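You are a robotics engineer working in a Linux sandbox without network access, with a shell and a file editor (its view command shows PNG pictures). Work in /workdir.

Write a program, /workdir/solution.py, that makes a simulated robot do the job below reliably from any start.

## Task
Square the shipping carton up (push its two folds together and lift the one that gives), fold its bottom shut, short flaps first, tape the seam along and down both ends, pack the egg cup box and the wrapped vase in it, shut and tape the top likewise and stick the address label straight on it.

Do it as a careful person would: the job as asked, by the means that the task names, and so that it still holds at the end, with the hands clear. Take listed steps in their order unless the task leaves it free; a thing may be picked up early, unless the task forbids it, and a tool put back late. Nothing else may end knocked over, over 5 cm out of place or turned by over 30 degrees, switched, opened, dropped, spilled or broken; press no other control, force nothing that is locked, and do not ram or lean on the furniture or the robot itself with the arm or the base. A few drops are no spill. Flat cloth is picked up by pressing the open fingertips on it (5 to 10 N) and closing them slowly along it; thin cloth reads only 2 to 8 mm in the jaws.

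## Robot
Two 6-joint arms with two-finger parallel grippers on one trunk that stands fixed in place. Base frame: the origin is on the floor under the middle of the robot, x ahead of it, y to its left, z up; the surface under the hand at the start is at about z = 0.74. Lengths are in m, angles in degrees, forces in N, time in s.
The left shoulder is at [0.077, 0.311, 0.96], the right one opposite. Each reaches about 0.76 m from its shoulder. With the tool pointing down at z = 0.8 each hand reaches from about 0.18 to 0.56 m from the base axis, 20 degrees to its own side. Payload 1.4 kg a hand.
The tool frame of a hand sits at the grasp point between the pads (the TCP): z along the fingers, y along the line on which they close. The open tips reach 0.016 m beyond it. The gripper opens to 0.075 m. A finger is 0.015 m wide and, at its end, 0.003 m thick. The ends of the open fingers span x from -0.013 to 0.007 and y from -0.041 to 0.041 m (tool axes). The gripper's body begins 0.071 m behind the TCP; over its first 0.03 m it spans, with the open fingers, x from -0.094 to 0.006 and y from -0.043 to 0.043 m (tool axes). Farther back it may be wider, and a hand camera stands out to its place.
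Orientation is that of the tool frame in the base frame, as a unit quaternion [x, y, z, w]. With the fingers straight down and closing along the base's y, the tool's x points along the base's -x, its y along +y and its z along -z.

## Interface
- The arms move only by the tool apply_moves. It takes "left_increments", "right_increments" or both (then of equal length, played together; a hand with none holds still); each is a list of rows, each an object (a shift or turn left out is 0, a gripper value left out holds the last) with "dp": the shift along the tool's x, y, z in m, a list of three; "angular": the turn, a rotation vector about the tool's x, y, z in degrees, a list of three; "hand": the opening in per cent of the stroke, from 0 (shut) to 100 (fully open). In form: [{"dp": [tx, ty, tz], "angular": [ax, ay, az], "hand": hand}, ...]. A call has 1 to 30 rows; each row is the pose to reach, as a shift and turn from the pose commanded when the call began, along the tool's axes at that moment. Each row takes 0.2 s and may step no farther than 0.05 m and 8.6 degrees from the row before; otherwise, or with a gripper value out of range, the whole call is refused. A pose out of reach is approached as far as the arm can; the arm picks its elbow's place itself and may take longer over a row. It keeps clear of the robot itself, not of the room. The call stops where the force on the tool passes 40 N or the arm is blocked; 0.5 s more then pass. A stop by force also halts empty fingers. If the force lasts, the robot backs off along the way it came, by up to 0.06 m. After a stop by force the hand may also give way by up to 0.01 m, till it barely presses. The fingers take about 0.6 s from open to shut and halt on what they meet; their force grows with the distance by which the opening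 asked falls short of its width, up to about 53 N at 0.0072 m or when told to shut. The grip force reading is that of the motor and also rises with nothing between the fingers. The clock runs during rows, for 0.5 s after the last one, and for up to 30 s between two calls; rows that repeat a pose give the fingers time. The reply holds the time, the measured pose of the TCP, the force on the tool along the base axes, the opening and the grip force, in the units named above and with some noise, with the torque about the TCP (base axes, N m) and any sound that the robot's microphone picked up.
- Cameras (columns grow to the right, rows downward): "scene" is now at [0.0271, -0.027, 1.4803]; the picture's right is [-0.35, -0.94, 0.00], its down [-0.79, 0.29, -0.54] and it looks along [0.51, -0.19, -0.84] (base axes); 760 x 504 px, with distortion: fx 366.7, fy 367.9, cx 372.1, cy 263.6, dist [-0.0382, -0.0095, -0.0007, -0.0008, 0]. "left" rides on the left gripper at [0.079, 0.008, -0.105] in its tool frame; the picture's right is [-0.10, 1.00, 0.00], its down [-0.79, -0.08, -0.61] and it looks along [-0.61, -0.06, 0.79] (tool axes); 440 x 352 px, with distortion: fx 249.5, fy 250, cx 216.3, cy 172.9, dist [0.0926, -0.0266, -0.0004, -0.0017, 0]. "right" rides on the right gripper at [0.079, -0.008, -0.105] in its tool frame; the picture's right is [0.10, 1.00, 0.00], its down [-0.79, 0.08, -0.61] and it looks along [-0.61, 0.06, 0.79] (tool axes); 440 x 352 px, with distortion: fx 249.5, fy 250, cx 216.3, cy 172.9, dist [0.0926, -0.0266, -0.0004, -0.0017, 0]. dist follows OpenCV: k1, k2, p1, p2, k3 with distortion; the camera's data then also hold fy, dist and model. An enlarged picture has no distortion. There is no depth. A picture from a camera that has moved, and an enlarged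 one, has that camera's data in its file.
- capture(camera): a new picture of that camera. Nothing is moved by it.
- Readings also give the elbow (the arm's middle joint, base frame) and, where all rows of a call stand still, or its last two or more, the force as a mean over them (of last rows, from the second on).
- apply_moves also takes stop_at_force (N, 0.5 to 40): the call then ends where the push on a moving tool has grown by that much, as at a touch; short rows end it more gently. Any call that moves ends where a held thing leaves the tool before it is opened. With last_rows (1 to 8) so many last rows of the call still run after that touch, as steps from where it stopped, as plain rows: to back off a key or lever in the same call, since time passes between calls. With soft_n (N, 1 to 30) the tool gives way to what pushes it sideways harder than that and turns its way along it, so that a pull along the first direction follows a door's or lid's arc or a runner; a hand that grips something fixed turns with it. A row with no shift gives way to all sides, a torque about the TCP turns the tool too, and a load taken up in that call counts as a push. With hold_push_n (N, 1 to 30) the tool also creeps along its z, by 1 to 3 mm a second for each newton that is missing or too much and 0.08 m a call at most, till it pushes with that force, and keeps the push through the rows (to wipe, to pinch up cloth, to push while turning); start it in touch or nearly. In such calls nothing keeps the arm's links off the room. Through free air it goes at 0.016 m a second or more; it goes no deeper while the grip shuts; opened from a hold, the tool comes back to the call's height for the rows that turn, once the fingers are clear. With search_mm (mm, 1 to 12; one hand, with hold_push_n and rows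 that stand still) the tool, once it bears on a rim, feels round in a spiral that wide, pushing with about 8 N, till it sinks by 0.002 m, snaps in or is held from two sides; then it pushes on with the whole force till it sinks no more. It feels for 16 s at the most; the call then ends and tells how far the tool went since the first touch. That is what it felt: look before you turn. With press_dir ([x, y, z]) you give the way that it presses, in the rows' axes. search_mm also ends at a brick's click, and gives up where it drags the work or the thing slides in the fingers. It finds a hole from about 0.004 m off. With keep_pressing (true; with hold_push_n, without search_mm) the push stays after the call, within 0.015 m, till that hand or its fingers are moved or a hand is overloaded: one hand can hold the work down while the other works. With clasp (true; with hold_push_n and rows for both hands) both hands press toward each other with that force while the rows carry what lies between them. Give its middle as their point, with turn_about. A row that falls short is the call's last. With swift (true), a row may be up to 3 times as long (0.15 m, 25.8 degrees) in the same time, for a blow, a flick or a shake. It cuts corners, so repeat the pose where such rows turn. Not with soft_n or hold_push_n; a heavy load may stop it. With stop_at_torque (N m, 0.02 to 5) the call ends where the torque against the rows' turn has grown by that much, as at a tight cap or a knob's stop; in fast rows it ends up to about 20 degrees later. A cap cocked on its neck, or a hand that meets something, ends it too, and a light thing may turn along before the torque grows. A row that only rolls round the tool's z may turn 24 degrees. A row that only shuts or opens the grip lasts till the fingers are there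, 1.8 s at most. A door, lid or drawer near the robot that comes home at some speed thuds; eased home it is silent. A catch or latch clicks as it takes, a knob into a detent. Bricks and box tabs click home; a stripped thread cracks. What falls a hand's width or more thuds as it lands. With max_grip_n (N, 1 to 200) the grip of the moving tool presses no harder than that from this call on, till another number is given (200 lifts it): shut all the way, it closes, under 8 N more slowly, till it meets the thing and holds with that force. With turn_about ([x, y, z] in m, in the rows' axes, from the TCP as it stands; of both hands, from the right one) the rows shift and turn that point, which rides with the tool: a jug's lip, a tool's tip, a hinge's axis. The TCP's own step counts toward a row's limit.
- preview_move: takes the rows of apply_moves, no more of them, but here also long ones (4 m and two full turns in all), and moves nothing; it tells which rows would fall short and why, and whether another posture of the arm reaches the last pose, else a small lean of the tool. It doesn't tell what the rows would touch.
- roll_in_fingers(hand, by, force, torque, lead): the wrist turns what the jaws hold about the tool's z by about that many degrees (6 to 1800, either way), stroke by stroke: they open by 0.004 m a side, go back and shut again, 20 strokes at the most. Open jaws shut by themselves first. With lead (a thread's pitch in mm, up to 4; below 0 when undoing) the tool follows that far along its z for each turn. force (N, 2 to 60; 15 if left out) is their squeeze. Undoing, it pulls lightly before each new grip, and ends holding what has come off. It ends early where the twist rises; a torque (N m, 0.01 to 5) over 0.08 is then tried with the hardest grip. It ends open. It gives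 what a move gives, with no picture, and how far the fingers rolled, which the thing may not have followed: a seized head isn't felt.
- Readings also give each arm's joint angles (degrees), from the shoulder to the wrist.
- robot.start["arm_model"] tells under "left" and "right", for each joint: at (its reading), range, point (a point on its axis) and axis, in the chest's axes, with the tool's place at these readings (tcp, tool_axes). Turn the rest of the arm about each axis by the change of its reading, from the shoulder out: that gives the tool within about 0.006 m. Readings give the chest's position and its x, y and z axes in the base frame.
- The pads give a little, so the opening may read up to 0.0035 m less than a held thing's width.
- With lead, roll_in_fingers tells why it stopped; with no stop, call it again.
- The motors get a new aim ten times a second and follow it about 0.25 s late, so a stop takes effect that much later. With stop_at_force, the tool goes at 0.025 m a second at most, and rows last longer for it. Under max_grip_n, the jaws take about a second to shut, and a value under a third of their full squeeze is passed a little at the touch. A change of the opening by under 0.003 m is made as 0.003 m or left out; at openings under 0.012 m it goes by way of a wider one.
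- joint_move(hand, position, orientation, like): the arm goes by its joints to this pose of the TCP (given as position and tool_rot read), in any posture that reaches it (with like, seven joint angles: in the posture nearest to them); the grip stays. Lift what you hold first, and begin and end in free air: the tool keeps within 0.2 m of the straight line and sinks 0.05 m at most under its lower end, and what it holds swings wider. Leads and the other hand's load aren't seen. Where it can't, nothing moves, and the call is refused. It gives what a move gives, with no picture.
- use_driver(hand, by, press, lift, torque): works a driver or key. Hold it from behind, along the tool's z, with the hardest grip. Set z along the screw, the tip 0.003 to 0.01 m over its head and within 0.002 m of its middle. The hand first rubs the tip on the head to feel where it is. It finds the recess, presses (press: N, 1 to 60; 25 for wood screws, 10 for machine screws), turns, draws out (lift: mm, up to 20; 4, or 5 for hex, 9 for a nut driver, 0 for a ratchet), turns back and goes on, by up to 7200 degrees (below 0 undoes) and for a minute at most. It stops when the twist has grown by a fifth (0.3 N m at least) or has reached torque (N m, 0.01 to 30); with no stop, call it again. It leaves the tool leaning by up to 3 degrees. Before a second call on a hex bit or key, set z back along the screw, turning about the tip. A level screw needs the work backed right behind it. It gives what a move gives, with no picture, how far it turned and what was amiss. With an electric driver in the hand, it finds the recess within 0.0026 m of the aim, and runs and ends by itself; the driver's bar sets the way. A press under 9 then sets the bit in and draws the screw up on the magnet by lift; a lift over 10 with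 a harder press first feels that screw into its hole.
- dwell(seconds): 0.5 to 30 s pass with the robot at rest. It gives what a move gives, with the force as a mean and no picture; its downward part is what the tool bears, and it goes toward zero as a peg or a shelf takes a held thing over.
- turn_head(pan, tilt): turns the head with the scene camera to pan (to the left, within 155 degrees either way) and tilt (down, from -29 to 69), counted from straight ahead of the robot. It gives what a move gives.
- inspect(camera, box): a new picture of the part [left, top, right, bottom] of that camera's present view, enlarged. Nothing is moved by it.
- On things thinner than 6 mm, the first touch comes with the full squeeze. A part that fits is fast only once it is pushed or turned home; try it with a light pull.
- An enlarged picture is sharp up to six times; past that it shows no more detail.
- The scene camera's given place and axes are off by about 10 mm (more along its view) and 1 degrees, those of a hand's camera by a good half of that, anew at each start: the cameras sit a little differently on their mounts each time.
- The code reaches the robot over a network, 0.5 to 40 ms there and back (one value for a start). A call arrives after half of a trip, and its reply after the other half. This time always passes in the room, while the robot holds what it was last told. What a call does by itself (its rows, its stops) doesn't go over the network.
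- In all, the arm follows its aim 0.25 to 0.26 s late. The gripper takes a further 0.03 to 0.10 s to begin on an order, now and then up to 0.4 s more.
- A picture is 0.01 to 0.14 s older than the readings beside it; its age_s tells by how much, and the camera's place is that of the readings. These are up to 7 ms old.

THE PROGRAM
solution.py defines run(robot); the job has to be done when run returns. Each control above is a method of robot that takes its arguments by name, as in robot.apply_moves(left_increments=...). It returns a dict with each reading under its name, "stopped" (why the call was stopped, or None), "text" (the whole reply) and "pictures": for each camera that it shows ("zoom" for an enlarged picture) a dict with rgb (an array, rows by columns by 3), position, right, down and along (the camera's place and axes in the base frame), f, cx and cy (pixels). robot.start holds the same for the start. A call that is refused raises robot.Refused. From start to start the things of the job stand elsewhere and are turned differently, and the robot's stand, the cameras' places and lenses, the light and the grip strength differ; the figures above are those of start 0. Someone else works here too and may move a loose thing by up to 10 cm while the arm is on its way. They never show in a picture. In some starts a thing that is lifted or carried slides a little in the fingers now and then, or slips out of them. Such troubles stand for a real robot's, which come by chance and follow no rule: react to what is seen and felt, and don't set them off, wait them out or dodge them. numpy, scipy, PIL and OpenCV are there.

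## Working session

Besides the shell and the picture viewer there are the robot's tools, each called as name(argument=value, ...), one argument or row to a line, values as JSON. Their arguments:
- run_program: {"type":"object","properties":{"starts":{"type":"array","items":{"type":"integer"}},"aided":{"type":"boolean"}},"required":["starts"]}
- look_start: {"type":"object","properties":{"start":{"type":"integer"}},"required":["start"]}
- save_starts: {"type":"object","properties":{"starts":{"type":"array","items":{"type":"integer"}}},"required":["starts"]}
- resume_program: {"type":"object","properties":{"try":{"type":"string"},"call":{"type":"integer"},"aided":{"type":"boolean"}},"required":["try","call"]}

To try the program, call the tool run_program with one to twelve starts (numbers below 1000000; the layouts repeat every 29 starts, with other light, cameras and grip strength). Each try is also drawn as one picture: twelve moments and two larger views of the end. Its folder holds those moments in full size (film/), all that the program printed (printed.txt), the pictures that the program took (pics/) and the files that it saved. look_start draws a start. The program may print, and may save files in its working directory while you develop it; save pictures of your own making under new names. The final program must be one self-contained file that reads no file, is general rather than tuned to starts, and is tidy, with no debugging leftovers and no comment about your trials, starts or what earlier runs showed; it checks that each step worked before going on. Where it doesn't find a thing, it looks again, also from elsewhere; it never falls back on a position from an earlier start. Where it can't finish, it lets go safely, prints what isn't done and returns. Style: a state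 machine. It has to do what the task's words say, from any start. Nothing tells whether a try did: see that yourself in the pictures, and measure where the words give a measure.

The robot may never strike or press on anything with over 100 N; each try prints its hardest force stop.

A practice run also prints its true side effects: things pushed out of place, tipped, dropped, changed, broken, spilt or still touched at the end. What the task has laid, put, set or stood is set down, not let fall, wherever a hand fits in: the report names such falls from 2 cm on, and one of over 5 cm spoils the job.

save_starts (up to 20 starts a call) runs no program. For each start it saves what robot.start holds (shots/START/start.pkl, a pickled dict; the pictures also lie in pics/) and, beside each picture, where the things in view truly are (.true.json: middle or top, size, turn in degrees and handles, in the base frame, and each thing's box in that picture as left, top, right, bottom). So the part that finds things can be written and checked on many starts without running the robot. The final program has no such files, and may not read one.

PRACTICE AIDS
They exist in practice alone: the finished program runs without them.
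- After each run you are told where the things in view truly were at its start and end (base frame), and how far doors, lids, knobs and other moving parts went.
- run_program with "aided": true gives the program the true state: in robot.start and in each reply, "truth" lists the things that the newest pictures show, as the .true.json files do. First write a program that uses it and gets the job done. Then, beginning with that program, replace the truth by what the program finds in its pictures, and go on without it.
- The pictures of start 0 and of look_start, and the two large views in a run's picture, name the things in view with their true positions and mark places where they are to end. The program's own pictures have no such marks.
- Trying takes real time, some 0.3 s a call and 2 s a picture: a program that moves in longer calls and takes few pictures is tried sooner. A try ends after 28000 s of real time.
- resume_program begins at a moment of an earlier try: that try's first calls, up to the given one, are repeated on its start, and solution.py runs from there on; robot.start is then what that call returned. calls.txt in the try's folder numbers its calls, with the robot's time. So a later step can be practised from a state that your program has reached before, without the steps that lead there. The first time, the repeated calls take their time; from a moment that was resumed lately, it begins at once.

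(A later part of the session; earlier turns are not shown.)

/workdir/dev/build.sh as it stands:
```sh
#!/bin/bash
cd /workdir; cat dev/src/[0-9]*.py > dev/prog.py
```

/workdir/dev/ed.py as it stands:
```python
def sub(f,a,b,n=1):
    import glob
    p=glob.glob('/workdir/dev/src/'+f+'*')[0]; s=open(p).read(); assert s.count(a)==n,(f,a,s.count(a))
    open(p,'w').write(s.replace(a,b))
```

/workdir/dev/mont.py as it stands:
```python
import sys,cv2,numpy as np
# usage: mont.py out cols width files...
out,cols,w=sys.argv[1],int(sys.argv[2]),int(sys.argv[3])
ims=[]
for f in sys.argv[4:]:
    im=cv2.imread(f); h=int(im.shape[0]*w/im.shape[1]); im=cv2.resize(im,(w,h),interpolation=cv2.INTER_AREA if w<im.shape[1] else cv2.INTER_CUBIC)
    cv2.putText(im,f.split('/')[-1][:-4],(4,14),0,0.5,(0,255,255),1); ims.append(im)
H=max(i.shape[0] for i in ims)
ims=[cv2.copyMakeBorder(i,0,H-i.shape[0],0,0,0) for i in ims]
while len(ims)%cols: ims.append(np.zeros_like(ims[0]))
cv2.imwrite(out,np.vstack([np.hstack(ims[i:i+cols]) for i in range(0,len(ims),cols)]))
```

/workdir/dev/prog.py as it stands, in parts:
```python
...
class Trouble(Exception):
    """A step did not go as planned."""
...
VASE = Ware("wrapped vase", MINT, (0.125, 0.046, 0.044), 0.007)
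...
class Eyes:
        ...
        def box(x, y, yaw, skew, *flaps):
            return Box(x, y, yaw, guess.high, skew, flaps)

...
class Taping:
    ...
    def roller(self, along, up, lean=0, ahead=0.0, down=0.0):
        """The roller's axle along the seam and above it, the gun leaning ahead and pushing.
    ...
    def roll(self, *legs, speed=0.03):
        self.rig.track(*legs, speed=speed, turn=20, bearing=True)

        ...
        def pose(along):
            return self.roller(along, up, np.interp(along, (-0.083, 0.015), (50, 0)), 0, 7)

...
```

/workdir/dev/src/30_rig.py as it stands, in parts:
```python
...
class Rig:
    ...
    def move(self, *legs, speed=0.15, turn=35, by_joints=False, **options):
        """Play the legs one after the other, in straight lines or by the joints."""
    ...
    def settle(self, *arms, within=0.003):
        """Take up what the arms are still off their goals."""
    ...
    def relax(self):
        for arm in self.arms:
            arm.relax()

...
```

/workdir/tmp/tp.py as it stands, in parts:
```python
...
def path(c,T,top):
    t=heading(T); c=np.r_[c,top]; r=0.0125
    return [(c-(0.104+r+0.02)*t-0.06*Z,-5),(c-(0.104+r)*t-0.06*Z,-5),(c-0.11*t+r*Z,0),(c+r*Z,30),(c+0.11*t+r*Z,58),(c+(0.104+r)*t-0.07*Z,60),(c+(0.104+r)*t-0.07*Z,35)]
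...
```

resume_program(
  try="111_start0",
  call=317,
  aided=true,
)

```text
start 0: the program ran to its end; ended at 605 s after 133 calls; force stops 0; side effects: none; picture: runs/113_start0/film.png
truly, at the start (base frame, m): shipping carton middle [0.418, -0.008, 0.742], turned -100.0 degrees; egg cup box middle [0.435, 0.176, 0.763], turned -57.0 degrees; shipping carton inside top [0.372, 0.001, 0.813], turned -100.0 degrees; wrapped vase middle [0.605, 0.137, 0.762], turned 7.0 degrees; address label middle [0.317, -0.351, 0.815], turned -76.0 degrees; shipping carton back bottom flap middle [0.305, -0.129, 0.751], turned to 0.0 degrees (shut 90.0, open 0.0); shipping carton back wall middle [0.393, -0.146, 0.751], turned to 178.0 degrees (shut 90.0, open 0.0); shipping carton front bottom flap middle [0.331, 0.008, 0.742], turned to 0.0 degrees (shut 90.0, open 0.0); shipping carton left bottom flap middle [0.34, 0.037, 0.748], turned to 0.0 degrees (shut 90.0, open 0.0); shipping carton back top flap middle [0.48, -0.162, 0.751], turned to 0.0 degrees (shut 90.0, open 0.0); label feeder middle [0.342, -0.344, 0.777], turned -76.0 degrees; shipping carton left wall middle [0.424, 0.022, 0.748], turned to 2.0 degrees (shut 90.0, open 0.0); shipping carton front top flap middle [0.506, -0.024, 0.742], turned to 0.0 degrees (shut 90.0, open 0.0); shipping carton left top flap middle [0.507, 0.006, 0.748], turned to 0.0 degrees (shut 90.0, open 0.0); red tape gun middle [0.593, -0.413, 0.769], turned 114.0 degrees
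truly, at the end (base frame, m): shipping carton middle [0.464, 0.072, 0.795], turned -167.0 degrees; egg cup box middle [0.313, 0.583, 0.763], turned 41.0 degrees; shipping carton inside top [0.448, 0.142, 0.748], turned -167.0 degrees; wrapped vase middle [0.415, 0.487, 0.762], turned 41.0 degrees; address label middle [0.317, -0.351, 0.815], turned -76.0 degrees; shipping carton back top flap middle [0.426, 0.21, 0.884], turned to 0.2 degrees (shut 90.0, open 0.0); label feeder middle [0.342, -0.344, 0.777], turned -76.0 degrees; shipping carton right top flap middle [0.346, 0.118, 0.88], turned to 0.0 degrees (shut 90.0, open 0.0); shipping carton back wall middle [0.426, 0.21, 0.795], turned to 92.8 degrees (shut 90.0, open 0.0); shipping carton right wall middle [0.346, 0.118, 0.795], turned to 87.2 degrees (shut 90.0, open 0.0); red tape gun middle [0.561, -0.401, 0.769], turned 114.0 degrees; shipping carton left top flap middle [0.544, 0.164, 0.88], turned to 0.0 degrees (shut 90.0, open 0.0); shipping carton back bottom flap middle [0.434, 0.175, 0.742], turned to 90.2 degrees (shut 90.0, open 0.0); shipping carton front top flap middle [0.464, 0.072, 0.884], turned to 0.7 degrees (shut 90.0, open 0.0); shipping carton right bottom flap middle [0.38, 0.128, 0.746], turned to 89.9 degrees (shut 90.0, open 0.0); shipping carton left wall middle [0.544, 0.164, 0.795], turned to 87.2 degrees (shut 90.0, open 0.0)
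truly, parts that move: shipping carton back bottom flap turns from 90 (shut) to 0 (open) degrees: 0 at the start, 0 to 90.4 on the way, 90.2 at the end; shipping carton back wall turns from 90 (shut) to 0 (open) degrees: 178 at the start, 92.8 to 178 on the way, 92.8 at the end; shipping carton front bottom flap turns from 90 (shut) to 0 (open) degrees: 0 at the start, 0 to 90.4 on the way, 90.1 at the end; shipping carton left bottom flap turns from 90 (shut) to 0 (open) degrees: 0 at the start, 0 to 90.7 on the way, 89.9 at the end; shipping carton back top flap turns from 90 (shut) to 0 (open) degrees: 0 at the start, 0 to 0.2 on the way, 0.2 at the end; shipping carton left wall turns from 90 (shut) to 0 (open) degrees: 2 at the start, 2 to 87.2 on the way, 87.2 at the end; shipping carton front top flap turns from 90 (shut) to 0 (open) degrees: 0 at the start, 0 to 1.5 on the way, 0.7 at the end; shipping carton left top flap turns from 90 (shut) to 0 (open) degrees: 0 at the start, 0 to 0 on the way, 0 at the end
111_start0/ck317_TAPE_UP_433.6.state 433.3 [-0.    -0.001 -0.   ]
  ~ 357 heard: snap
Trouble while trying to pack the wares: the wrapped vase is no longer there.
Trouble while trying to pack the wares: the wrapped vase is not to be seen.
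 TAPE_UP@317 TAPE_ALONG@324 TAPE_OVER@341 TAPE_DOWN@349 CHECK_TAPE@360 LAY_GUN@368 TURN_OVER@382 PACK2@411 PACK2@424 -> PACK 450 287s bb=90 fb=90 lb=89 lw=87 rb=89 front [0.464, 0.072, 0.795] -167/90
```

```bash
cd /workdir; grep -v "swing:\|turn_over:\|hold:\|lift_off" runs/113_start0/trace.txt | cut -c1-150; python dev/mont.py tmp/c.png 3 500 runs/113_start0/s*CHECK_TAPE.png $(ls runs/113_start0/pics/*zoom.png | awk -F/ '{split($NF,a,"_"); if (a[1]>0) print}' | tail -22 | sed -n '2p;3p;4p;15p;18p'); ls runs/113_start0/pics | tail -24 | tr '\n' ' '
```

```text
== TAPE_UP 317
318 roll:1813 | r [0.541,-0.048,0.878] d[1,-1,-6] r0 F[4,-2,-6] w21.8 ~rip
319 roll:1813 | r [0.541,-0.046,0.895] d[1,0,-1] r0 F[6,-3,-4] w21.8 ~rip
320 roll:1813 | r [0.541,-0.047,0.91] d[1,0,2] r1 F[3,-1,-6] w21.8
321 roll:1813 | r [0.478,-0.026,0.925] d[-63,21,12] r11 F[-2,0,-4] w21.8 ~rip
322 up_the_end:1864 | r [0.492,-0.035,0.924] d[-18,-1,-9] r4 F[1,0,1] w21.8
== TAPE_ALONG 324
325 roll:1813 | r [0.497,-0.03,0.923] d[-2,-1,-1] r1 F[2,0,3] w21.8 ~rip
326 roll:1813 | r [0.487,-0.022,0.923] d[10,-2,-1] r2 F[4,0,1] w21.8 ~rip
327 roll:1813 | r [0.461,-0.013,0.923] d[4,-2,-1] r1 F[3,0,1] w21.8 ~rip
329 along_the_seam:1875 | l [0.546,0.177,0.977] d[4,6,-2] r2 F[-3,2,-1] w0.0
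330 roll:1813 | r [0.426,0.0,0.922] d[-9,1,-2] r1 F[2,0,1] w21.8 ~rip
331 roll:1813 | r [0.407,0.008,0.921] d[-4,-2,-2] r1 F[2,0,3] w21.8 ~rip
332 roll:1813 | r [0.383,0.021,0.921] d[-6,2,-3] r1 F[2,2,2] w21.8 ~rip
333 roll:1813 | r [0.368,0.028,0.92] d[1,-1,-4] r1 F[1,0,4] w21.8 ~rip
== TAPE_OVER 341
342 over_the_edge:1883 | r [0.369,0.029,0.92] d[0,1,0] r0 F[0,-1,1] w21.8
343 roll:1813 | r [0.364,0.031,0.921] d[1,1,1] r0 F[0,0,0] w21.8
344 roll:1813 | r [0.357,0.034,0.92] d[-1,1,0] r0 F[-1,0,-1] w21.8
345 roll:1813 | r [0.354,0.034,0.92] d[1,-2,0] r0 F[0,-2,-1] w21.8
346 roll:1813 | r [0.34,0.04,0.91] d[-6,2,-10] r2 F[-2,0,-3] w21.8
347 over_the_edge:1889 | r [0.342,0.04,0.898] d[4,-2,6] r1 F[-3,1,-4] w21.8
== TAPE_DOWN 349
350 roll:1813 | r [0.348,0.037,0.902] d[5,-2,10] r2 F[-4,2,-2] w21.8 ~rip
351 roll:1813 | r [0.349,0.038,0.887] d[6,-1,9] r2 F[-4,1,-2] w21.8
352 roll:1813 | r [0.347,0.034,0.864] d[3,-5,1] r1 F[-5,0,-3] w21.8 ~rip
353 roll:1813 | r [0.345,0.032,0.848] d[2,-7,-2] r1 F[-5,0,-3] w21.8
354 roll:1813 | r [0.347,0.036,0.838] d[3,-3,3] r1 F[-5,2,-3] w21.8
355 roll:1813 | r [0.352,0.034,0.837] d[4,-3,-1] r1 F[-5,1,-6] w21.8
356 roll:1813 | r [0.352,0.035,0.839] d[4,-3,1] r1 F[-4,2,-5] w21.8
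357 roll:1813 | r [0.353,0.039,0.847] d[6,1,9] r2 F[-6,2,-4] w21.8 ~snap
358 down_the_end:1907 | r [0.31,0.054,0.845] d[-1,1,-3] r1 F[0,0,-5] w21.8
== CHECK_TAPE 360
366 find_box ([0.455, -0.013], -22) skew -3 flaps [88.0, 88.0, 82.0, 85.0] err [-2.0, -1.0] -1.0 bb=90 fb=90 lb=90 lw=87 rb=90 front [0.428, -0.078, 0
== LAY_GUN 368
369 gun_in_hand False [ 0.084 -0.016 -3.306]true out 0.086 deep -0.009 swing -3
370 lay_gun:1772 | r [0.546,-0.464,0.894] d[0,-1,-1] r1 F[-4,1,-4] w21.8
371 lay_gun:1774 | r [0.571,-0.452,0.831] d[-3,0,1] r0 F[-4,2,-4] w21.8
372 lay_gun:1775 | r [0.577,-0.454,0.835] d[3,-2,5] r1 F[-3,2,-5] w21.8
373 lay_gun:1775 | r [0.575,-0.452,0.832] d[1,0,2] r0 F[0,0,-3] w21.8
374 lay_gun:1776 | r [0.573,-0.451,0.807] d[-1,1,0] r0 F[-1,0,-4] w21.8
375 lay_gun:1779 | r [0.572,-0.454,0.8] d[-2,-2,0] r1 F[-3,1,1] w21.8
376 lay_gun:1780 | r [0.572,-0.454,0.8] d[-2,-2,-1] r1 F[0,1,0] w22.0
377 lay_gun:1781 | r [0.594,-0.449,0.769] d[0,-5,16] r2 F[-6,2,5] w27.2
378 leave_handle:1709 | r [0.591,-0.45,0.742] d[5,-4,11] r2 F[-3,2,2] w74.9
379 leave_handle:1711 | r [0.485,-0.489,0.938] d[-2,-1,-7] r1 F[2,0,0] w74.9
380 leave_handle:1713 | r [0.327,-0.36,1.002] d[-3,0,2] r1 F[1,-1,1] w74.9
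== TURN_OVER 382
383 find_box ([0.454, -0.013], -22) skew -3 flaps [90.0, 91.0, 82.0, 91.0] err [-3.0, -0.0] -0.8 bb=90 fb=90 lb=90 lw=87 rb=90 front [0.428, -0.078, 0
398 find_box ([0.438, 0.138], 18) skew -3 flaps [92.0, 92.0, 83.0, 82.0] err [0.0, -1.0] -0.7 bb=90 fb=90 lb=90 lw=87 rb=90 front [0.458, 0.069, 0.864
== PACK2 411
412 find_box ([0.444, 0.14], 12) skew 2 flaps [-0.0, -0.0, -1.0, -0.0] err [-1.0, -1.0] -0.7 bb=90 fb=90 lb=89 lw=87 rb=89 front [0.464, 0.072, 0.795]
416 item_under False None
417 recover:2062 | l [0.387,0.464,0.873] d[-1,0,0] r0 F[0,0,0] w74.8 | r [0.33,-0.362,1.0] d[0,0,0] r0 F[0,0,0] w0.0
418 recover:2068 | l [0.387,0.464,0.873] d[-1,0,0] r0 F[-1,0,0] w74.8
419 recover:2068 | l [0.384,0.462,0.911] d[1,0,-1] r0 F[0,0,-1] w74.8
420 recover:2068 | r [0.321,-0.364,1.037] d[2,0,0] r1 F[-1,1,-1] w0.0
421 recover:2068 | l [0.38,0.459,1.001] d[1,1,0] r0 F[1,1,-1] w74.8
422 recover:2068 | l [0.329,0.36,1.002] d[-1,0,2] r0 F[2,0,0] w74.8 | r [0.329,-0.359,0.998] d[-1,1,-2] r1 F[-1,0,1] w0.0
== PACK2 424
425 find_box ([0.444, 0.14], 12) skew 2 flaps [0.0, -0.0, -1.0, -0.0] err [-1.0, -1.0] -0.7 bb=90 fb=90 lb=89 lw=87 rb=89 front [0.464, 0.072, 0.795] 
426 seek:1227 | l [0.207,0.559,0.996] d[-3,-1,-4] r1 F[-1,-1,-1] w74.8
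437 seek:1232 | l [0.272,0.603,0.997] d[2,3,-3] r1 F[-2,-1,-1] w74.8
438 item_under False None
439 seek:1232 | l [0.42,0.466,0.998] d[0,-4,-2] r1 F[-1,-3,-2] w74.8
440 item_under False None
441 seek:1232 | l [0.449,0.265,0.996] d[-1,-5,-4] r2 F[3,-1,1] w74.8
442 item_under False None
443 seek:1232 | l [0.376,0.047,0.996] d[-4,-3,-4] r2 F[-2,2,-2] w74.8
444 item_under False None
445 recover:2062 | l [0.375,0.047,0.997] d[-1,0,1] r0 F[0,0,0] w74.8 | r [0.329,-0.359,0.997] d[0,-1,0] r0 F[0,0,0] w0.0
446 recover:2068 | l [0.375,0.047,0.997] d[-1,0,1] r0 F[0,1,0] w74.8
447 recover:2068 | l [0.371,0.05,1.032] d[0,-1,-3] r0 F[-1,1,-2] w74.8
448 recover:2068 | r [0.318,-0.361,1.035] d[1,0,2] r1 F[1,1,-1] w0.0
449 recover:2068 | l [0.327,0.36,1.002] d[-3,0,2] r1 F[1,1,1] w74.8 | r [0.329,-0.362,0.997] d[-1,-2,-3] r1 F[0,-1,0] w0.0
478_zoom.json 478_zoom.png 479_zoom.json 479_zoom.png 481_zoom.json 481_zoom.png 482_zoom.json 482_zoom.png 484_zoom.json 484_zoom.png 485_zoom.json 485_zoom.png 487_zoom.json 487_zoom.png 489_zoom.json 489_zoom.png 492_zoom.json 492_zoom.png 494_zoom.json 494_zoom.png 496_zoom.json 496_zoom.png 502_zoom.json 502_zoom.png 
```

View /workdir/tmp/c.png

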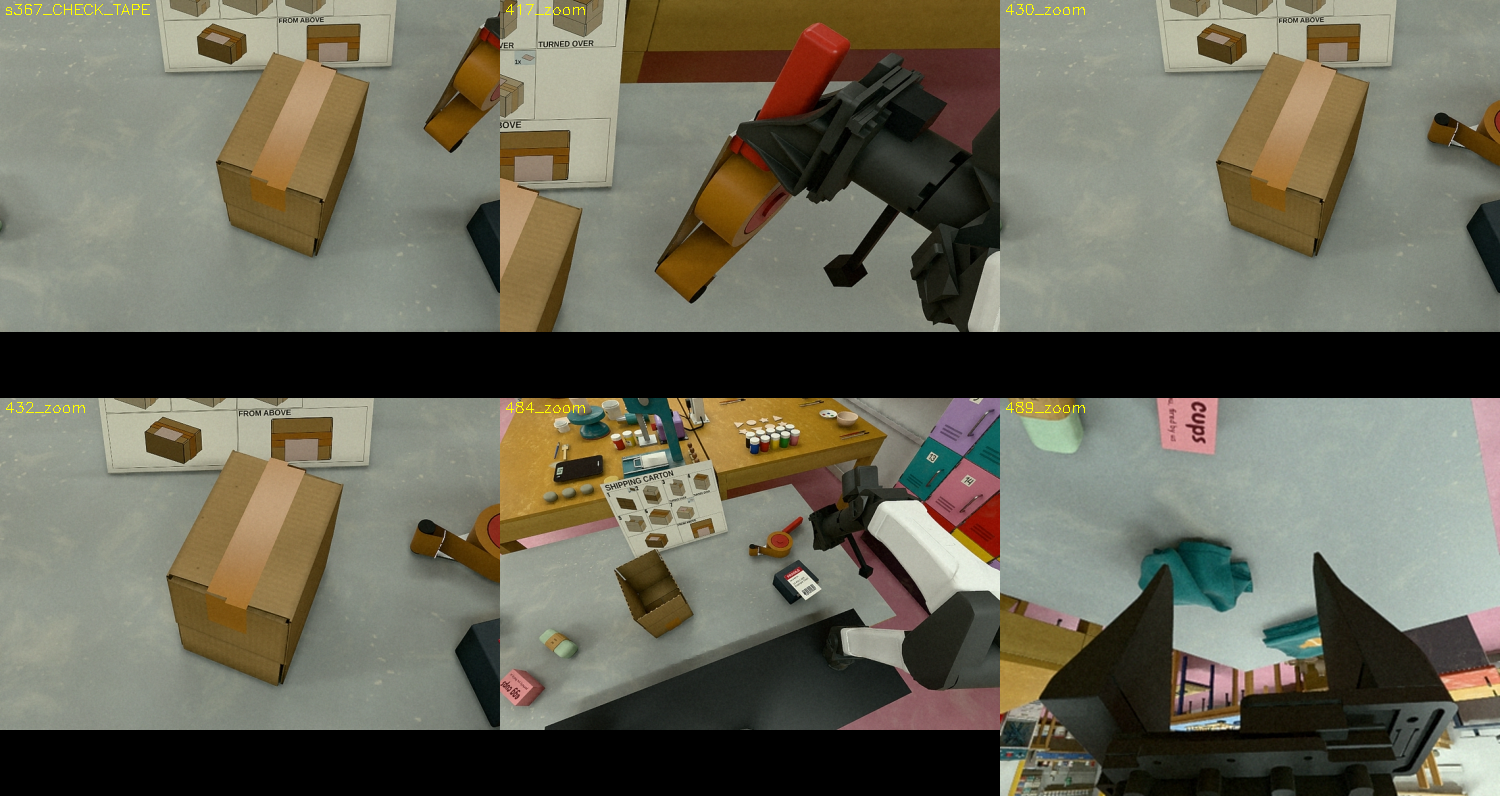

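```bash
cd /workdir; python - <<'E'
import sys; sys.path.insert(0,'dev')
from ed import sub
sub('48','ware is VASE','ware == VASE',2)
sub('70','''        """Roll through the steps after the first; go over all again while too little tape is heard to unroll."""
        heard = 0
        for way in (steps[1:], [*steps[::-1], *steps[1:]], [*steps[::-1], *steps[1:]]):
            self.rig.heard("rip")
            self.roll(*[pose(step) for step in way], speed=0.04)
            heard += self.rig.heard("rip")
            if heard >= rips:
                return
        raise Trouble("no tape comes off the gun")
''','''        """Roll through the steps after the first, and over all again if too little tape is heard to unroll."""
        self.rig.heard("rip")
        for way in (steps[1:], [*steps[::-1], *steps[1:]]):
            self.roll(*[pose(step) for step in way], speed=0.04)
            rips -= self.rig.heard("rip")
            if rips <= 0:
                return
        self.whole = False
''')
sub('70',"self.holding, self.top = 0, None","self.holding, self.top, self.whole = 0, None, True")
sub('70',"0.06, 0.037, 0.015), 2)","0.06, 0.037, 0.015), 1)")
sub('70',"-0.06, -0.083), 4)","-0.06, -0.083), 3)")
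sub('70',"0.058, 0.072), 2)","0.058, 0.072), 1)")
sub('70','''        self.rig.move(self.roller(along, up), self.roller(along, up, 0, 0, 3), self.roller(along, up, 0, 0, 7),
                      speed=0.03)
''','''        self.rig.right.relax()
        self.rig.move(self.roller(along, up), speed=0.05)
        self.rig.settle(self.rig.right, within=0.006)
        self.rig.move(self.roller(along, up, 0, 0, 3), self.roller(along, up, 0, 0, 7), speed=0.03)
''')
sub('90',"if min(self.box.flaps[2:]) < 72:","if min(self.box.flaps[2:]) < 72 or not self.taping.whole:")
E
sh dev/build.sh; echo '{"snap":{"lay_in":[[0.44,0.14,0.85],0.4,"wrapped vase","egg cup box"]},"visits":2,"film":1,"away":0}' > dev/cfg.json
```

```text
(no output)
```

resume_program(
  try="113_start0",
  call=411,
  aided=true,
)

```text
start 0: the program ran to its end; ended at 625 s after 56 calls; force stops 0; side effects: parcel vase was dropped, not set down; wrapped vase was let fall 14 cm into its place; picture: runs/114_start0/film.png
truly, at the start (base frame, m): shipping carton middle [0.418, -0.008, 0.742], turned -100.0 degrees; egg cup box middle [0.435, 0.176, 0.763], turned -57.0 degrees; shipping carton inside top [0.372, 0.001, 0.813], turned -100.0 degrees; wrapped vase middle [0.605, 0.137, 0.762], turned 7.0 degrees; address label middle [0.317, -0.351, 0.815], turned -76.0 degrees; shipping carton back bottom flap middle [0.305, -0.129, 0.751], turned to 0.0 degrees (shut 90.0, open 0.0); shipping carton back wall middle [0.393, -0.146, 0.751], turned to 178.0 degrees (shut 90.0, open 0.0); shipping carton front bottom flap middle [0.331, 0.008, 0.742], turned to 0.0 degrees (shut 90.0, open 0.0); shipping carton left bottom flap middle [0.34, 0.037, 0.748], turned to 0.0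 degrees (shut 90.0, open 0.0); shipping carton back top flap middle [0.48, -0.162, 0.751], turned to 0.0 degrees (shut 90.0, open 0.0); label feeder middle [0.342, -0.344, 0.777], turned -76.0 degrees; shipping carton left wall middle [0.424, 0.022, 0.748], turned to 2.0 degrees (shut 90.0, open 0.0); shipping carton front top flap middle [0.506, -0.024, 0.742], turned to 0.0 degrees (shut 90.0, open 0.0); shipping carton left top flap middle [0.507, 0.006, 0.748], turned to 0.0 degrees (shut 90.0, open 0.0); red tape gun middle [0.593, -0.413, 0.769], turned 114.0 degrees
truly, at the end (base frame, m): shipping carton middle [0.423, -0.077, 0.795], turned 167.0 degrees; egg cup box middle [0.313, 0.583, 0.763], turned 41.0 degrees; shipping carton inside top [0.438, -0.007, 0.748], turned 167.0 degrees; wrapped vase middle [0.436, -0.019, 0.769], turned -7.0 degrees; address label middle [0.317, -0.351, 0.815], turned -76.0 degrees; label feeder middle [0.342, -0.344, 0.777], turned -76.0 degrees; shipping carton front top flap middle [0.423, -0.078, 0.884], turned to -0.7 degrees (shut 90.0, open 0.0); red tape gun middle [0.563, -0.402, 0.769], turned 109.0 degrees; shipping carton back top flap middle [0.448, 0.063, 0.884], turned to 1.4 degrees (shut 90.0, open 0.0); shipping carton right top flap middle [0.336, 0.016, 0.88], turned to -0.6 degrees (shut 90.0, open 0.0); shipping carton back wall middle [0.448, 0.064, 0.795], turned to 92.8 degrees (shut 90.0, open 0.0); shipping carton right wall middle [0.336, 0.016, 0.795], turned to 87.2 degrees (shut 90.0, open 0.0); shipping carton left top flap middle [0.535, -0.029, 0.88], turned to -0.9 degrees (shut 90.0, open 0.0); shipping carton front bottom flap middle [0.431, -0.042, 0.742], turned to 90.0 degrees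 (shut 90.0, open 0.0); shipping carton back bottom flap middle [0.44, 0.029, 0.742], turned to 90.0 degrees (shut 90.0, open 0.0); shipping carton right bottom flap middle [0.371, 0.01, 0.745], turned to 89.7 degrees (shut 90.0, open 0.0)
truly, parts that move: shipping carton back bottom flap turns from 90 (shut) to 0 (open) degrees: 0 at the start, 0 to 90.4 on the way, 90 at the end; shipping carton back wall turns from 90 (shut) to 0 (open) degrees: 178 at the start, 92.8 to 178 on the way, 92.8 at the end; shipping carton front bottom flap turns from 90 (shut) to 0 (open) degrees: 0 at the start, 0 to 90.4 on the way, 90 at the end; shipping carton left bottom flap turns from 90 (shut) to 0 (open) degrees: 0 at the start, 0 to 90.7 on the way, 89.7 at the end; shipping carton back top flap turns from 90 (shut) to 0 (open) degrees: 0 at the start, 0 to 3.2 on the way, 1.4 at the end; shipping carton left wall turns from 90 (shut) to 0 (open) degrees: 2 at the start, 2 to 87.2 on the way, 87.2 at the end; shipping carton front top flap turns from 90 (shut) to 0 (open) degrees: 0 at the start, -1 to 1.5 on the way, -0.7 at the end; shipping carton left top flap turns from 90 (shut) to 0 (open) degrees: 0 at the start, -4.2 to 0 on the way, -0.9 at the end
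113_start0/ck411_PACK2_571.6.state 571.5 [ 0.    -0.001  0.   ]
inside 0.003284514108545252
Trouble while trying to pack the wares: the wrapped vase is not in the carton.
  ~ 447 heard: thud
Trouble while trying to pack the wares: the wrapped vase is no longer there.
 PACK2@411 PACK2@452 -> PACK 467 106s bb=90 fb=90 lb=89 lw=87 rb=89 front [0.423, -0.077, 0.795] 167/90
```

```bash
cd /workdir; head -42 runs/114_start0/trace.txt | sed 's/:: .*90 wrapp/:: wrapp/' | cut -c1-190; python dev/mont.py tmp/c.png 4 400 runs/114_start0/s*lay_in*.png; ls runs/114_start0/pics/*png | tr '\n' ' '
```

```text
== PACK2 411
412 find_box ([0.442, 0.138], 13) skew 2 flaps [1.0, -1.0, -1.0, -1.0] err [-1.0, -2.0] -1.1 bb=90 fb=90 lb=89 lw=87 rb=89 front [0.464, 0.07, 0.795] -166/90
413 take_hold:1245 | l [0.387,0.467,0.851] d[-3,-1,-4] r1 F[-3,-1,0] w74.8
414 take_hold:1246 | l [0.388,0.466,0.869] d[1,1,-2] r1 F[-1,0,-1] w74.8
415 item_under ([0.414, 0.49], 40) wrapped vase err [-1.0, 3.0] -0.7
416 take_hold:1258 | l [0.417,0.489,0.8] d[0,-3,3] r1 F[-1,-2,1] w74.8
417 take_hold:1259 | l [0.418,0.492,0.817] d[4,3,4] r1 F[-1,-1,1] w74.8
418 take_hold:1259 | l [0.415,0.49,0.812] d[1,1,-1] r0 F[0,-1,0] w74.8
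419 take_hold:1260 | l [0.422,0.498,0.752] d[-4,-1,-2] r1 F[-1,-1,0] w74.8
420 take_hold:1263 | l [0.426,0.5,0.753] d[0,1,-1] r0 F[-1,-1,0] w59.8
421 take_hold:1265 | l [0.423,0.498,0.769] d[0,1,-1] r0 F[-3,-1,1] w45.9
422 lift:1273 | l [0.414,0.491,0.874] d[-1,1,-4] r0 F[-1,0,-2] w45.9
423 lay_in:1317 | l [0.382,0.381,0.98] d[2,1,0] r1 F[1,0,-1] w45.9 :: wrapp [0.368, 0.377, 0.973] 15/0 egg c [0.313, 0.583, 0.763] 41/0
425 lay_in:1324 | l [0.463,0.128,0.974] d[-4,1,-3] r1 F[-3,0,-3] w45.9 :: wrapp [0.451, 0.123, 0.967] 13/10 egg c [0.313, 0.583, 0.763] 41/0
427 lay_in:1325 | l [0.464,0.126,0.976] d[-3,-1,-1] r1 F[-3,0,-2] w45.9 :: wrapp [0.452, 0.122, 0.969] 14/10 egg c [0.313, 0.583, 0.763] 41/0
429 lay_in:1327 | l [0.471,0.121,0.923] d[4,1,1] r0 F[0,0,-1] w45.9 :: wrapp [0.462, 0.12, 0.915] 14/10 egg c [0.313, 0.583, 0.763] 41/0
431 lay_in:1327 | l [0.467,0.117,0.861] d[-2,3,-1] r0 F[0,0,0] w45.9 :: wrapp [0.458, 0.116, 0.854] 14/10 egg c [0.313, 0.583, 0.763] 41/0
433 lay_in:1328 | l [0.47,0.115,0.862] d[1,1,0] r1 F[-3,2,-2] w45.9 :: wrapp [0.46, 0.114, 0.854] 14/11 egg c [0.313, 0.583, 0.763] 41/0
435 lay_in:1329 | l [0.47,0.109,0.81] d[0,-2,3] r1 F[0,0,1] w45.9 :: wrapp [0.462, 0.107, 0.803] 15/11 egg c [0.313, 0.583, 0.763] 41/0
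437 lay_in:1330 | l [0.469,0.109,0.786] d[-1,-1,4] r1 F[2,0,6] w45.9 :: wrapp [0.461, 0.107, 0.779] 15/10 egg c [0.313, 0.583, 0.763] 41/0
439 lay_in:1334 | l [0.468,0.109,0.784] d[-2,-1,2] r1 F[1,2,6] w57.7 :: wrapp [0.461, 0.105, 0.769] 14/0 egg c [0.313, 0.583, 0.763] 41/0
441 lay_in:1335 | l [0.467,0.113,0.829] d[-3,1,-13] r2 F[0,-1,-3] w57.8 :: bb=90 fb=90 lb=89 lt=-4 lw=87 rb=89 rt=-10 front [0.455, 0.064, 0.837] -169/89 wrapp [0.457, 0.108, 0.812] 14/1 egg
443 lay_in:1336 | l [0.467,0.125,0.967] d[1,-2,-10] r1 F[0,1,-3] w57.8 :: wrapp [0.456, 0.117, 0.95] 13/0 egg c [0.313, 0.583, 0.763] 41/0
446 recover:2063 | l [0.464,0.125,0.966] d[-3,0,-1] r1 F[-1,0,-1] w57.8 | r [0.329,-0.363,0.998] d[0,0,0] r0 F[1,0,0] w0.0
447 recover:2069 | l [0.464,0.125,0.966] d[-3,0,-1] r1 F[0,0,-1] w72.8 ~thud
448 recover:2069 | l [0.464,0.126,1.003] d[2,0,-3] r0 F[-1,0,-1] w72.8
449 recover:2069 | r [0.319,-0.365,1.035] d[2,-1,1] r1 F[2,1,0] w0.0
450 recover:2069 | l [0.327,0.359,1.001] d[-3,-1,1] r2 F[1,-1,2] w72.8 | r [0.329,-0.359,0.997] d[-1,1,-3] r1 F[0,0,1] w0.0
== PACK2 452
453 find_box ([0.458, 0.117], 10) skew 3 flaps [1.0, -2.0, -2.0, -1.0] err [-2.0, -2.0] -1.2 bb=90 fb=90 lb=89 lw=87 rb=89 front [0.477, 0.049, 0.795] -169/90
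454 seek:1227 | l [0.208,0.559,0.996] d[-2,-1,-4] r1 F[0,-2,-1] w72.8
456 find_item ([0.523, 0.125], 14) wrapped vase err [58.0, 18.0] -2.4
457 take_hold:1245 | l [0.493,0.118,0.859] d[2,0,4] r1 F[-2,2,0] w72.8
458 take_hold:1246 | l [0.488,0.117,0.874] d[0,0,4] r0 F[-3,2,1] w72.7
459 take_hold:1246 | l [0.488,0.117,0.874] d[1,0,3] r0 F[-1,2,3] w72.7
460 take_hold:1246 | l [0.487,0.118,0.866] d[0,1,-4] r1 F[0,1,2] w72.7
461 item_under False None
462 recover:2063 | l [0.487,0.118,0.867] d[0,0,0] r0 F[0,0,1] w72.7 | r [0.329,-0.36,0.996] d[-1,-1,0] r0 F[0,0,0] w0.0
463 recover:2069 | l [0.487,0.118,0.867] d[0,0,1] r0 F[-2,1,0] w72.7
464 recover:2069 | l [0.482,0.117,0.901] d[0,1,-5] r0 F[0,0,-1] w72.8
465 recover:2069 | r [0.319,-0.362,1.034] d[1,-1,1] r1 F[0,0,-2] w0.0
466 recover:2069 | l [0.325,0.361,1.002] d[-5,1,2] r2 F[1,0,0] w72.8 | r [0.329,-0.361,0.998] d[-1,-1,-2] r1 F[0,0,1] w0.0
runs/114_start0/pics/464_zoom.png runs/114_start0/pics/467_zoom.png runs/114_start0/pics/476_zoom.png runs/114_start0/pics/478_zoom.png runs/114_start0/pics/480_zoom.png runs/114_start0/pics/482_zoom.png runs/114_start0/pics/484_zoom.png runs/114_start0/pics/486_zoom.png runs/114_start0/pics/488_zoom.png runs/114_start0/pics/490_zoom.png runs/114_start0/pics/492_zoom.png runs/114_start0/pics/495_zoom.png runs/114_start0/pics/497_zoom.png runs/114_start0/pics/498_zoom.png runs/114_start0/pics/504_zoom.png runs/114_start0/pics/506_zoom.png runs/114_start0/pics/508_zoom.png runs/114_start0/pics/509_zoom.png runs/114_start0/pics/514_zoom.png runs/114_start0/pics/520_zoom.png 
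```

View /workdir/tmp/c.png

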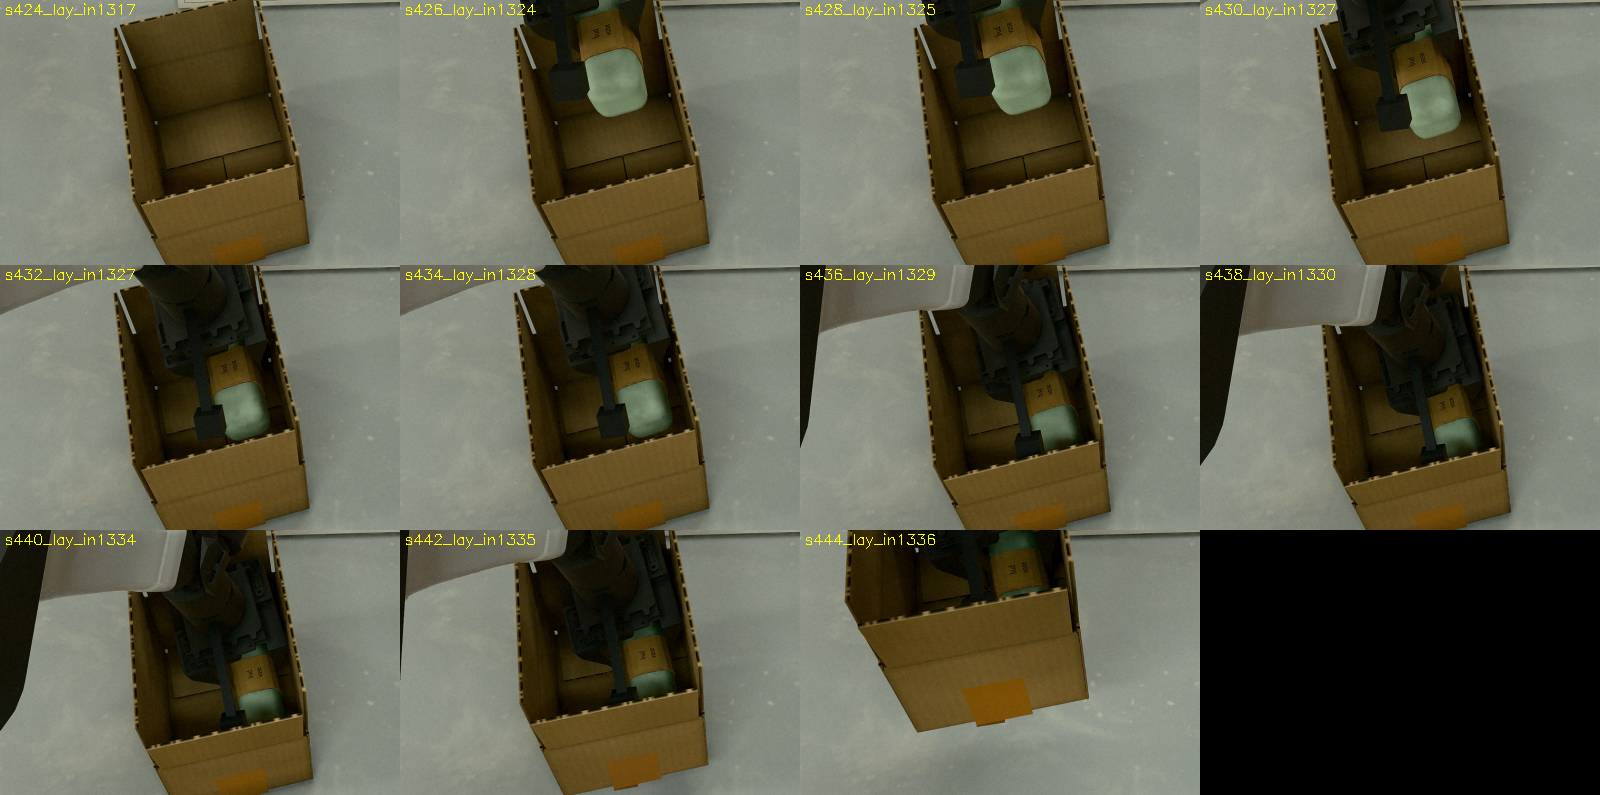

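```bash
cd /workdir; wc -l dev/src/*.py; cat dev/src/50_wares.py
```

```text
    99 dev/src/10_geometry.py
   202 dev/src/20_arm.py
   228 dev/src/30_rig.py
   164 dev/src/40_vision.py
   149 dev/src/45_things.py
   316 dev/src/48_eyes.py
   180 dev/src/50_wares.py
   180 dev/src/55_square.py
   127 dev/src/60_flaps.py
   273 dev/src/70_tape.py
    81 dev/src/80_label.py
   322 dev/src/90_job.py
  2321 total
# ------------------------------------------------------------------------- skills: calibrating

def calibrate(rig, eyes, flat):
    """Show the flat carton to each camera and the fingertips to the head; True if all agrees."""
    sightings = Calibration(eyes, flat)
    sightings.add_carton(eyes.look(flat.centre, 0.65))
    for arm in rig.arms:
        for turn in (25, -35):
            yaw = yaw_of(flat.centre - arm.base) + turn * arm.side
            views = [Goal(at_height(flat.centre - back * heading(yaw), 0.99),
                          aim(yaw, atan2(0.35, back + 0.08) + 24), 0)
                     for back in (0.2, 0.26, 0.14, 0.32, 0.08, 0.38, 0.02)]
            rig.fly({arm: arm.first_in_reach(views)})
            picture = eyes.picture(arm)
            sightings.add_carton(picture)
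            sightings.add_tip(picture, arm)
        rig.rest(arm)
    for spots in ([(0.45, 0.13, 0.97), (0.45, -0.11, 0.97)], [(0.36, 0.14, 0.86), (0.34, -0.07, 0.87)],
                  [(0.57, 0.14, 0.86), (0.56, -0.06, 0.87)], [(0.42, 0.48, 0.86), (0.52, -0.3, 0.95)]):
        rig.fly({arm: Goal(spot, aim(yaw_of(spot - arm.base) - 45 * arm.side, 20, 90 * arm.side), at=TIP)
                 for arm, spot in zip(rig.arms, spots)})
        for arm in rig.arms:
            sightings.add_tip(eyes.look(arm.at(TIP), 0.2), arm)
    agreed = sightings.solve()
    rig.wait(0.5)
    for arm in rig.arms:
        arm.stay()
    rig.rest()
    return agreed


# ------------------------------------------------------------------------------ skills: the wares

class Grasp:
    """A grip across a ware: `along` from its middle, leaning back along it and tilted across it."""

    def __init__(self, ware, lean, tilt, along):
        self.ware, self.lean, self.tilt, self.along = ware, lean, tilt, along
        self.loose, self.firm = ware.size[1] + 0.014, abs(tilt) <= 20

    def goal(self, centre, yaw, up=0.0, width=None, tilt=None, down=0):
        """The hand's goal for the ware at this place; the lower fingertip keeps off the table."""
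        tilt = self.tilt if tilt is None else tilt
        lowest = 0.005 + ((width or self.loose) / 2 + 0.003) * abs(sin(tilt)) + 0.007 * sin(self.lean)
        up += max(-0.008, lowest - self.ware.size[2] / 2)
        return Goal(centre + self.along * heading(yaw) + up * Z,
                    rot(heading(yaw), tilt) @ aim(yaw, 90 - self.lean), width, -down * Z, TIP)


def plan_grasp(arm, item):
    """The most upright grasp of the item that the arm reaches, and the yaw of the hand."""
    choices = itertools.product(range(0, 46, 5), range(-44, 45, 4), (0, -0.02, 0.02))
    for choice in sorted(choices, key=lambda choice: choice[0] + 3 * abs(choice[1]) + 700 * abs(choice[2])):
        grasp = Grasp(item.ware, *choice)
        for yaw in sorted((item.yaw, item.yaw + 180), key=lambda yaw: abs(wrap(yaw))):
            goals = grasp.goal(item.centre, yaw), hover(grasp.goal(item.centre, yaw))
            if all(arm.room(goal.point, goal.axes, TIP) >= 4 for goal in goals):
                return grasp, yaw
    raise Trouble(f"the {item.ware.name} is out of reach")


def hover(goal):
    return Goal(goal.point + goal.axes @ (0.02, 0, -0.11), goal.axes, OPEN, at=TIP)


def seek(rig, eyes, ware):
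    """Find a ware with the head's camera, or else with that of the left hand."""
    arm = rig.left
    rig.aside(arm)
    try:
        return eyes.find_item(ware)
    except Trouble:
        for spot in np.array([(0.27, 0.6, 1), (0.42, 0.47, 1), (0.45, 0.27, 1), (0.38, 0.05, 1)]):
            rig.fly({arm: Goal(spot, aim(yaw_of(spot - arm.base), 70), OPEN)})
            seen = eyes.item_under(arm, Item(ware, *spot[:2], 0))
            if seen:
                return seen
        raise


def take_hold(rig, eyes, item, plan):
    """Close the left hand on the item, after checking from above it that it still lies there."""
    arm = rig.left
    rig.relax()
    for _ in range(4):
        grasp, yaw = plan(arm, item)
        rig.fly({arm: hover(grasp.goal(item.centre, yaw))})
        rig.settle(arm)
        seen = eyes.item_under(arm, item)
        if not seen:
            raise Trouble(f"the {item.ware.name} is no longer there")
        if norm(seen.point - item.point) < 0.015 and abs(wrap(seen.yaw - yaw, 180)) < 6:
            break
        item = seen
    else:
        raise Trouble(f"the {item.ware.name} keeps moving")
    centre = (item.centre + seen.centre) / 2
    above = grasp.goal(centre, yaw, width=OPEN)
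    above.point = above.point - 0.045 * above.axes[:, 2]
    rig.move({arm: above}, speed=0.1)
    rig.settle(arm)
    rig.track({arm: grasp.goal(centre, yaw, width=OPEN)}, speed=0.05)
    if arm.lag() @ arm.axes[:, 2] > 0.015:
        raise Trouble(f"the fingers landed on the {item.ware.name}")
    rig.move({arm: grasp.goal(centre, yaw, width=grasp.loose)})
    rig.settle(arm)
    rig.jaws(arm, 0, force=20 if grasp.firm else 6)
    check_held(arm, item.ware)
    return grasp


def lift(rig, grasp):
    arm = rig.left
    arm.carry(1)
    rig.go(arm, arm.aimed() + 0.07 * Z - 0.04 * arm.wanted[1][:, 2], speed=0.1)
    check_held(arm, grasp.ware)


def draw_nearer(rig):
    """Slide what the left hand holds toward its shoulder and let go of it."""
    arm = rig.left
    way = unit((arm.base - arm.position) * (1, 1, 0))
    rig.track(*[{arm: Goal(arm.aimed() + far * way, push=0.7 * way - Z)} for far in (0.03, 0.06, 0.09)],
              speed=0.05, bearing=True)
    rig.jaws(arm, OPEN)
    rig.relax()
    rig.move({arm: hover(Goal(arm.aimed(TIP), arm.wanted[1]))}, speed=0.1)


def check_held(arm, ware):
    if not ware.size[2] - 0.008 < arm.width < OPEN - 0.004:
        raise Trouble(f"the {ware.name} is not in the hand")


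def set_down(rig, grasp, place):
    """Lay the held ware on the table as `place` lies."""
    arm = rig.left

    def over(up, **more):
        return {arm: grasp.goal(place.centre, place.yaw, up, tilt=grasp.tilt / 2, **more)}

    rig.fly(over(0.09))
    check_held(arm, grasp.ware)
    rig.track(over(0.025), speed=0.1)
    arm.carry()
    rig.track(over(0, down=1), speed=0.04)
    rig.jaws(arm, OPEN)
    rig.move({arm: hover(over(0)[arm])}, speed=0.1)


def packing_grasp(arm, item):
    """The grasp that fits into the carton with the ware."""
    return Grasp(item.ware, 15, 0, 0.015), item.yaw - 180 * round((item.yaw - 30) / 180)


def lay_in(rig, grasp, box, side):
    """Lay the held ware on the carton's floor, along the long wall on this side."""
    arm, (_, width, high) = rig.left, grasp.ware.size
    rig.fly({arm: Goal([0.38, 0.38, 0.98], aim(box.yaw, 90 - grasp.lean))})
    axes = rot(box.ex, 11 * side) @ aim(box.yaw, 90 - grasp.lean)

    def over(up, down=0):
        across = side * (0.056 - width / 2 - 0.11 * max(up - 0.04, 0))
        return {arm: Goal(box.at(0.021, across, 0.02 + high / 2 + up), axes, push=-down * Z)}

    rig.fly(over(0.195))
    rig.settle(arm)
    check_held(arm, grasp.ware)
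    rig.track(over(0.14), over(0.08), speed=0.08)
    rig.settle(arm)
    rig.track(over(0.025), speed=0.04)
    rig.move(over(0, down=4), speed=0.03)
    if arm.lag()[2] < -0.03:
        raise Trouble(f"the {grasp.ware.name} does not go down into the carton")
    arm.carry()
    rig.jaws(arm, arm.width + 0.012)
    rig.move(over(0.06), speed=0.06)
    rig.move(over(0.195), speed=0.1)
```

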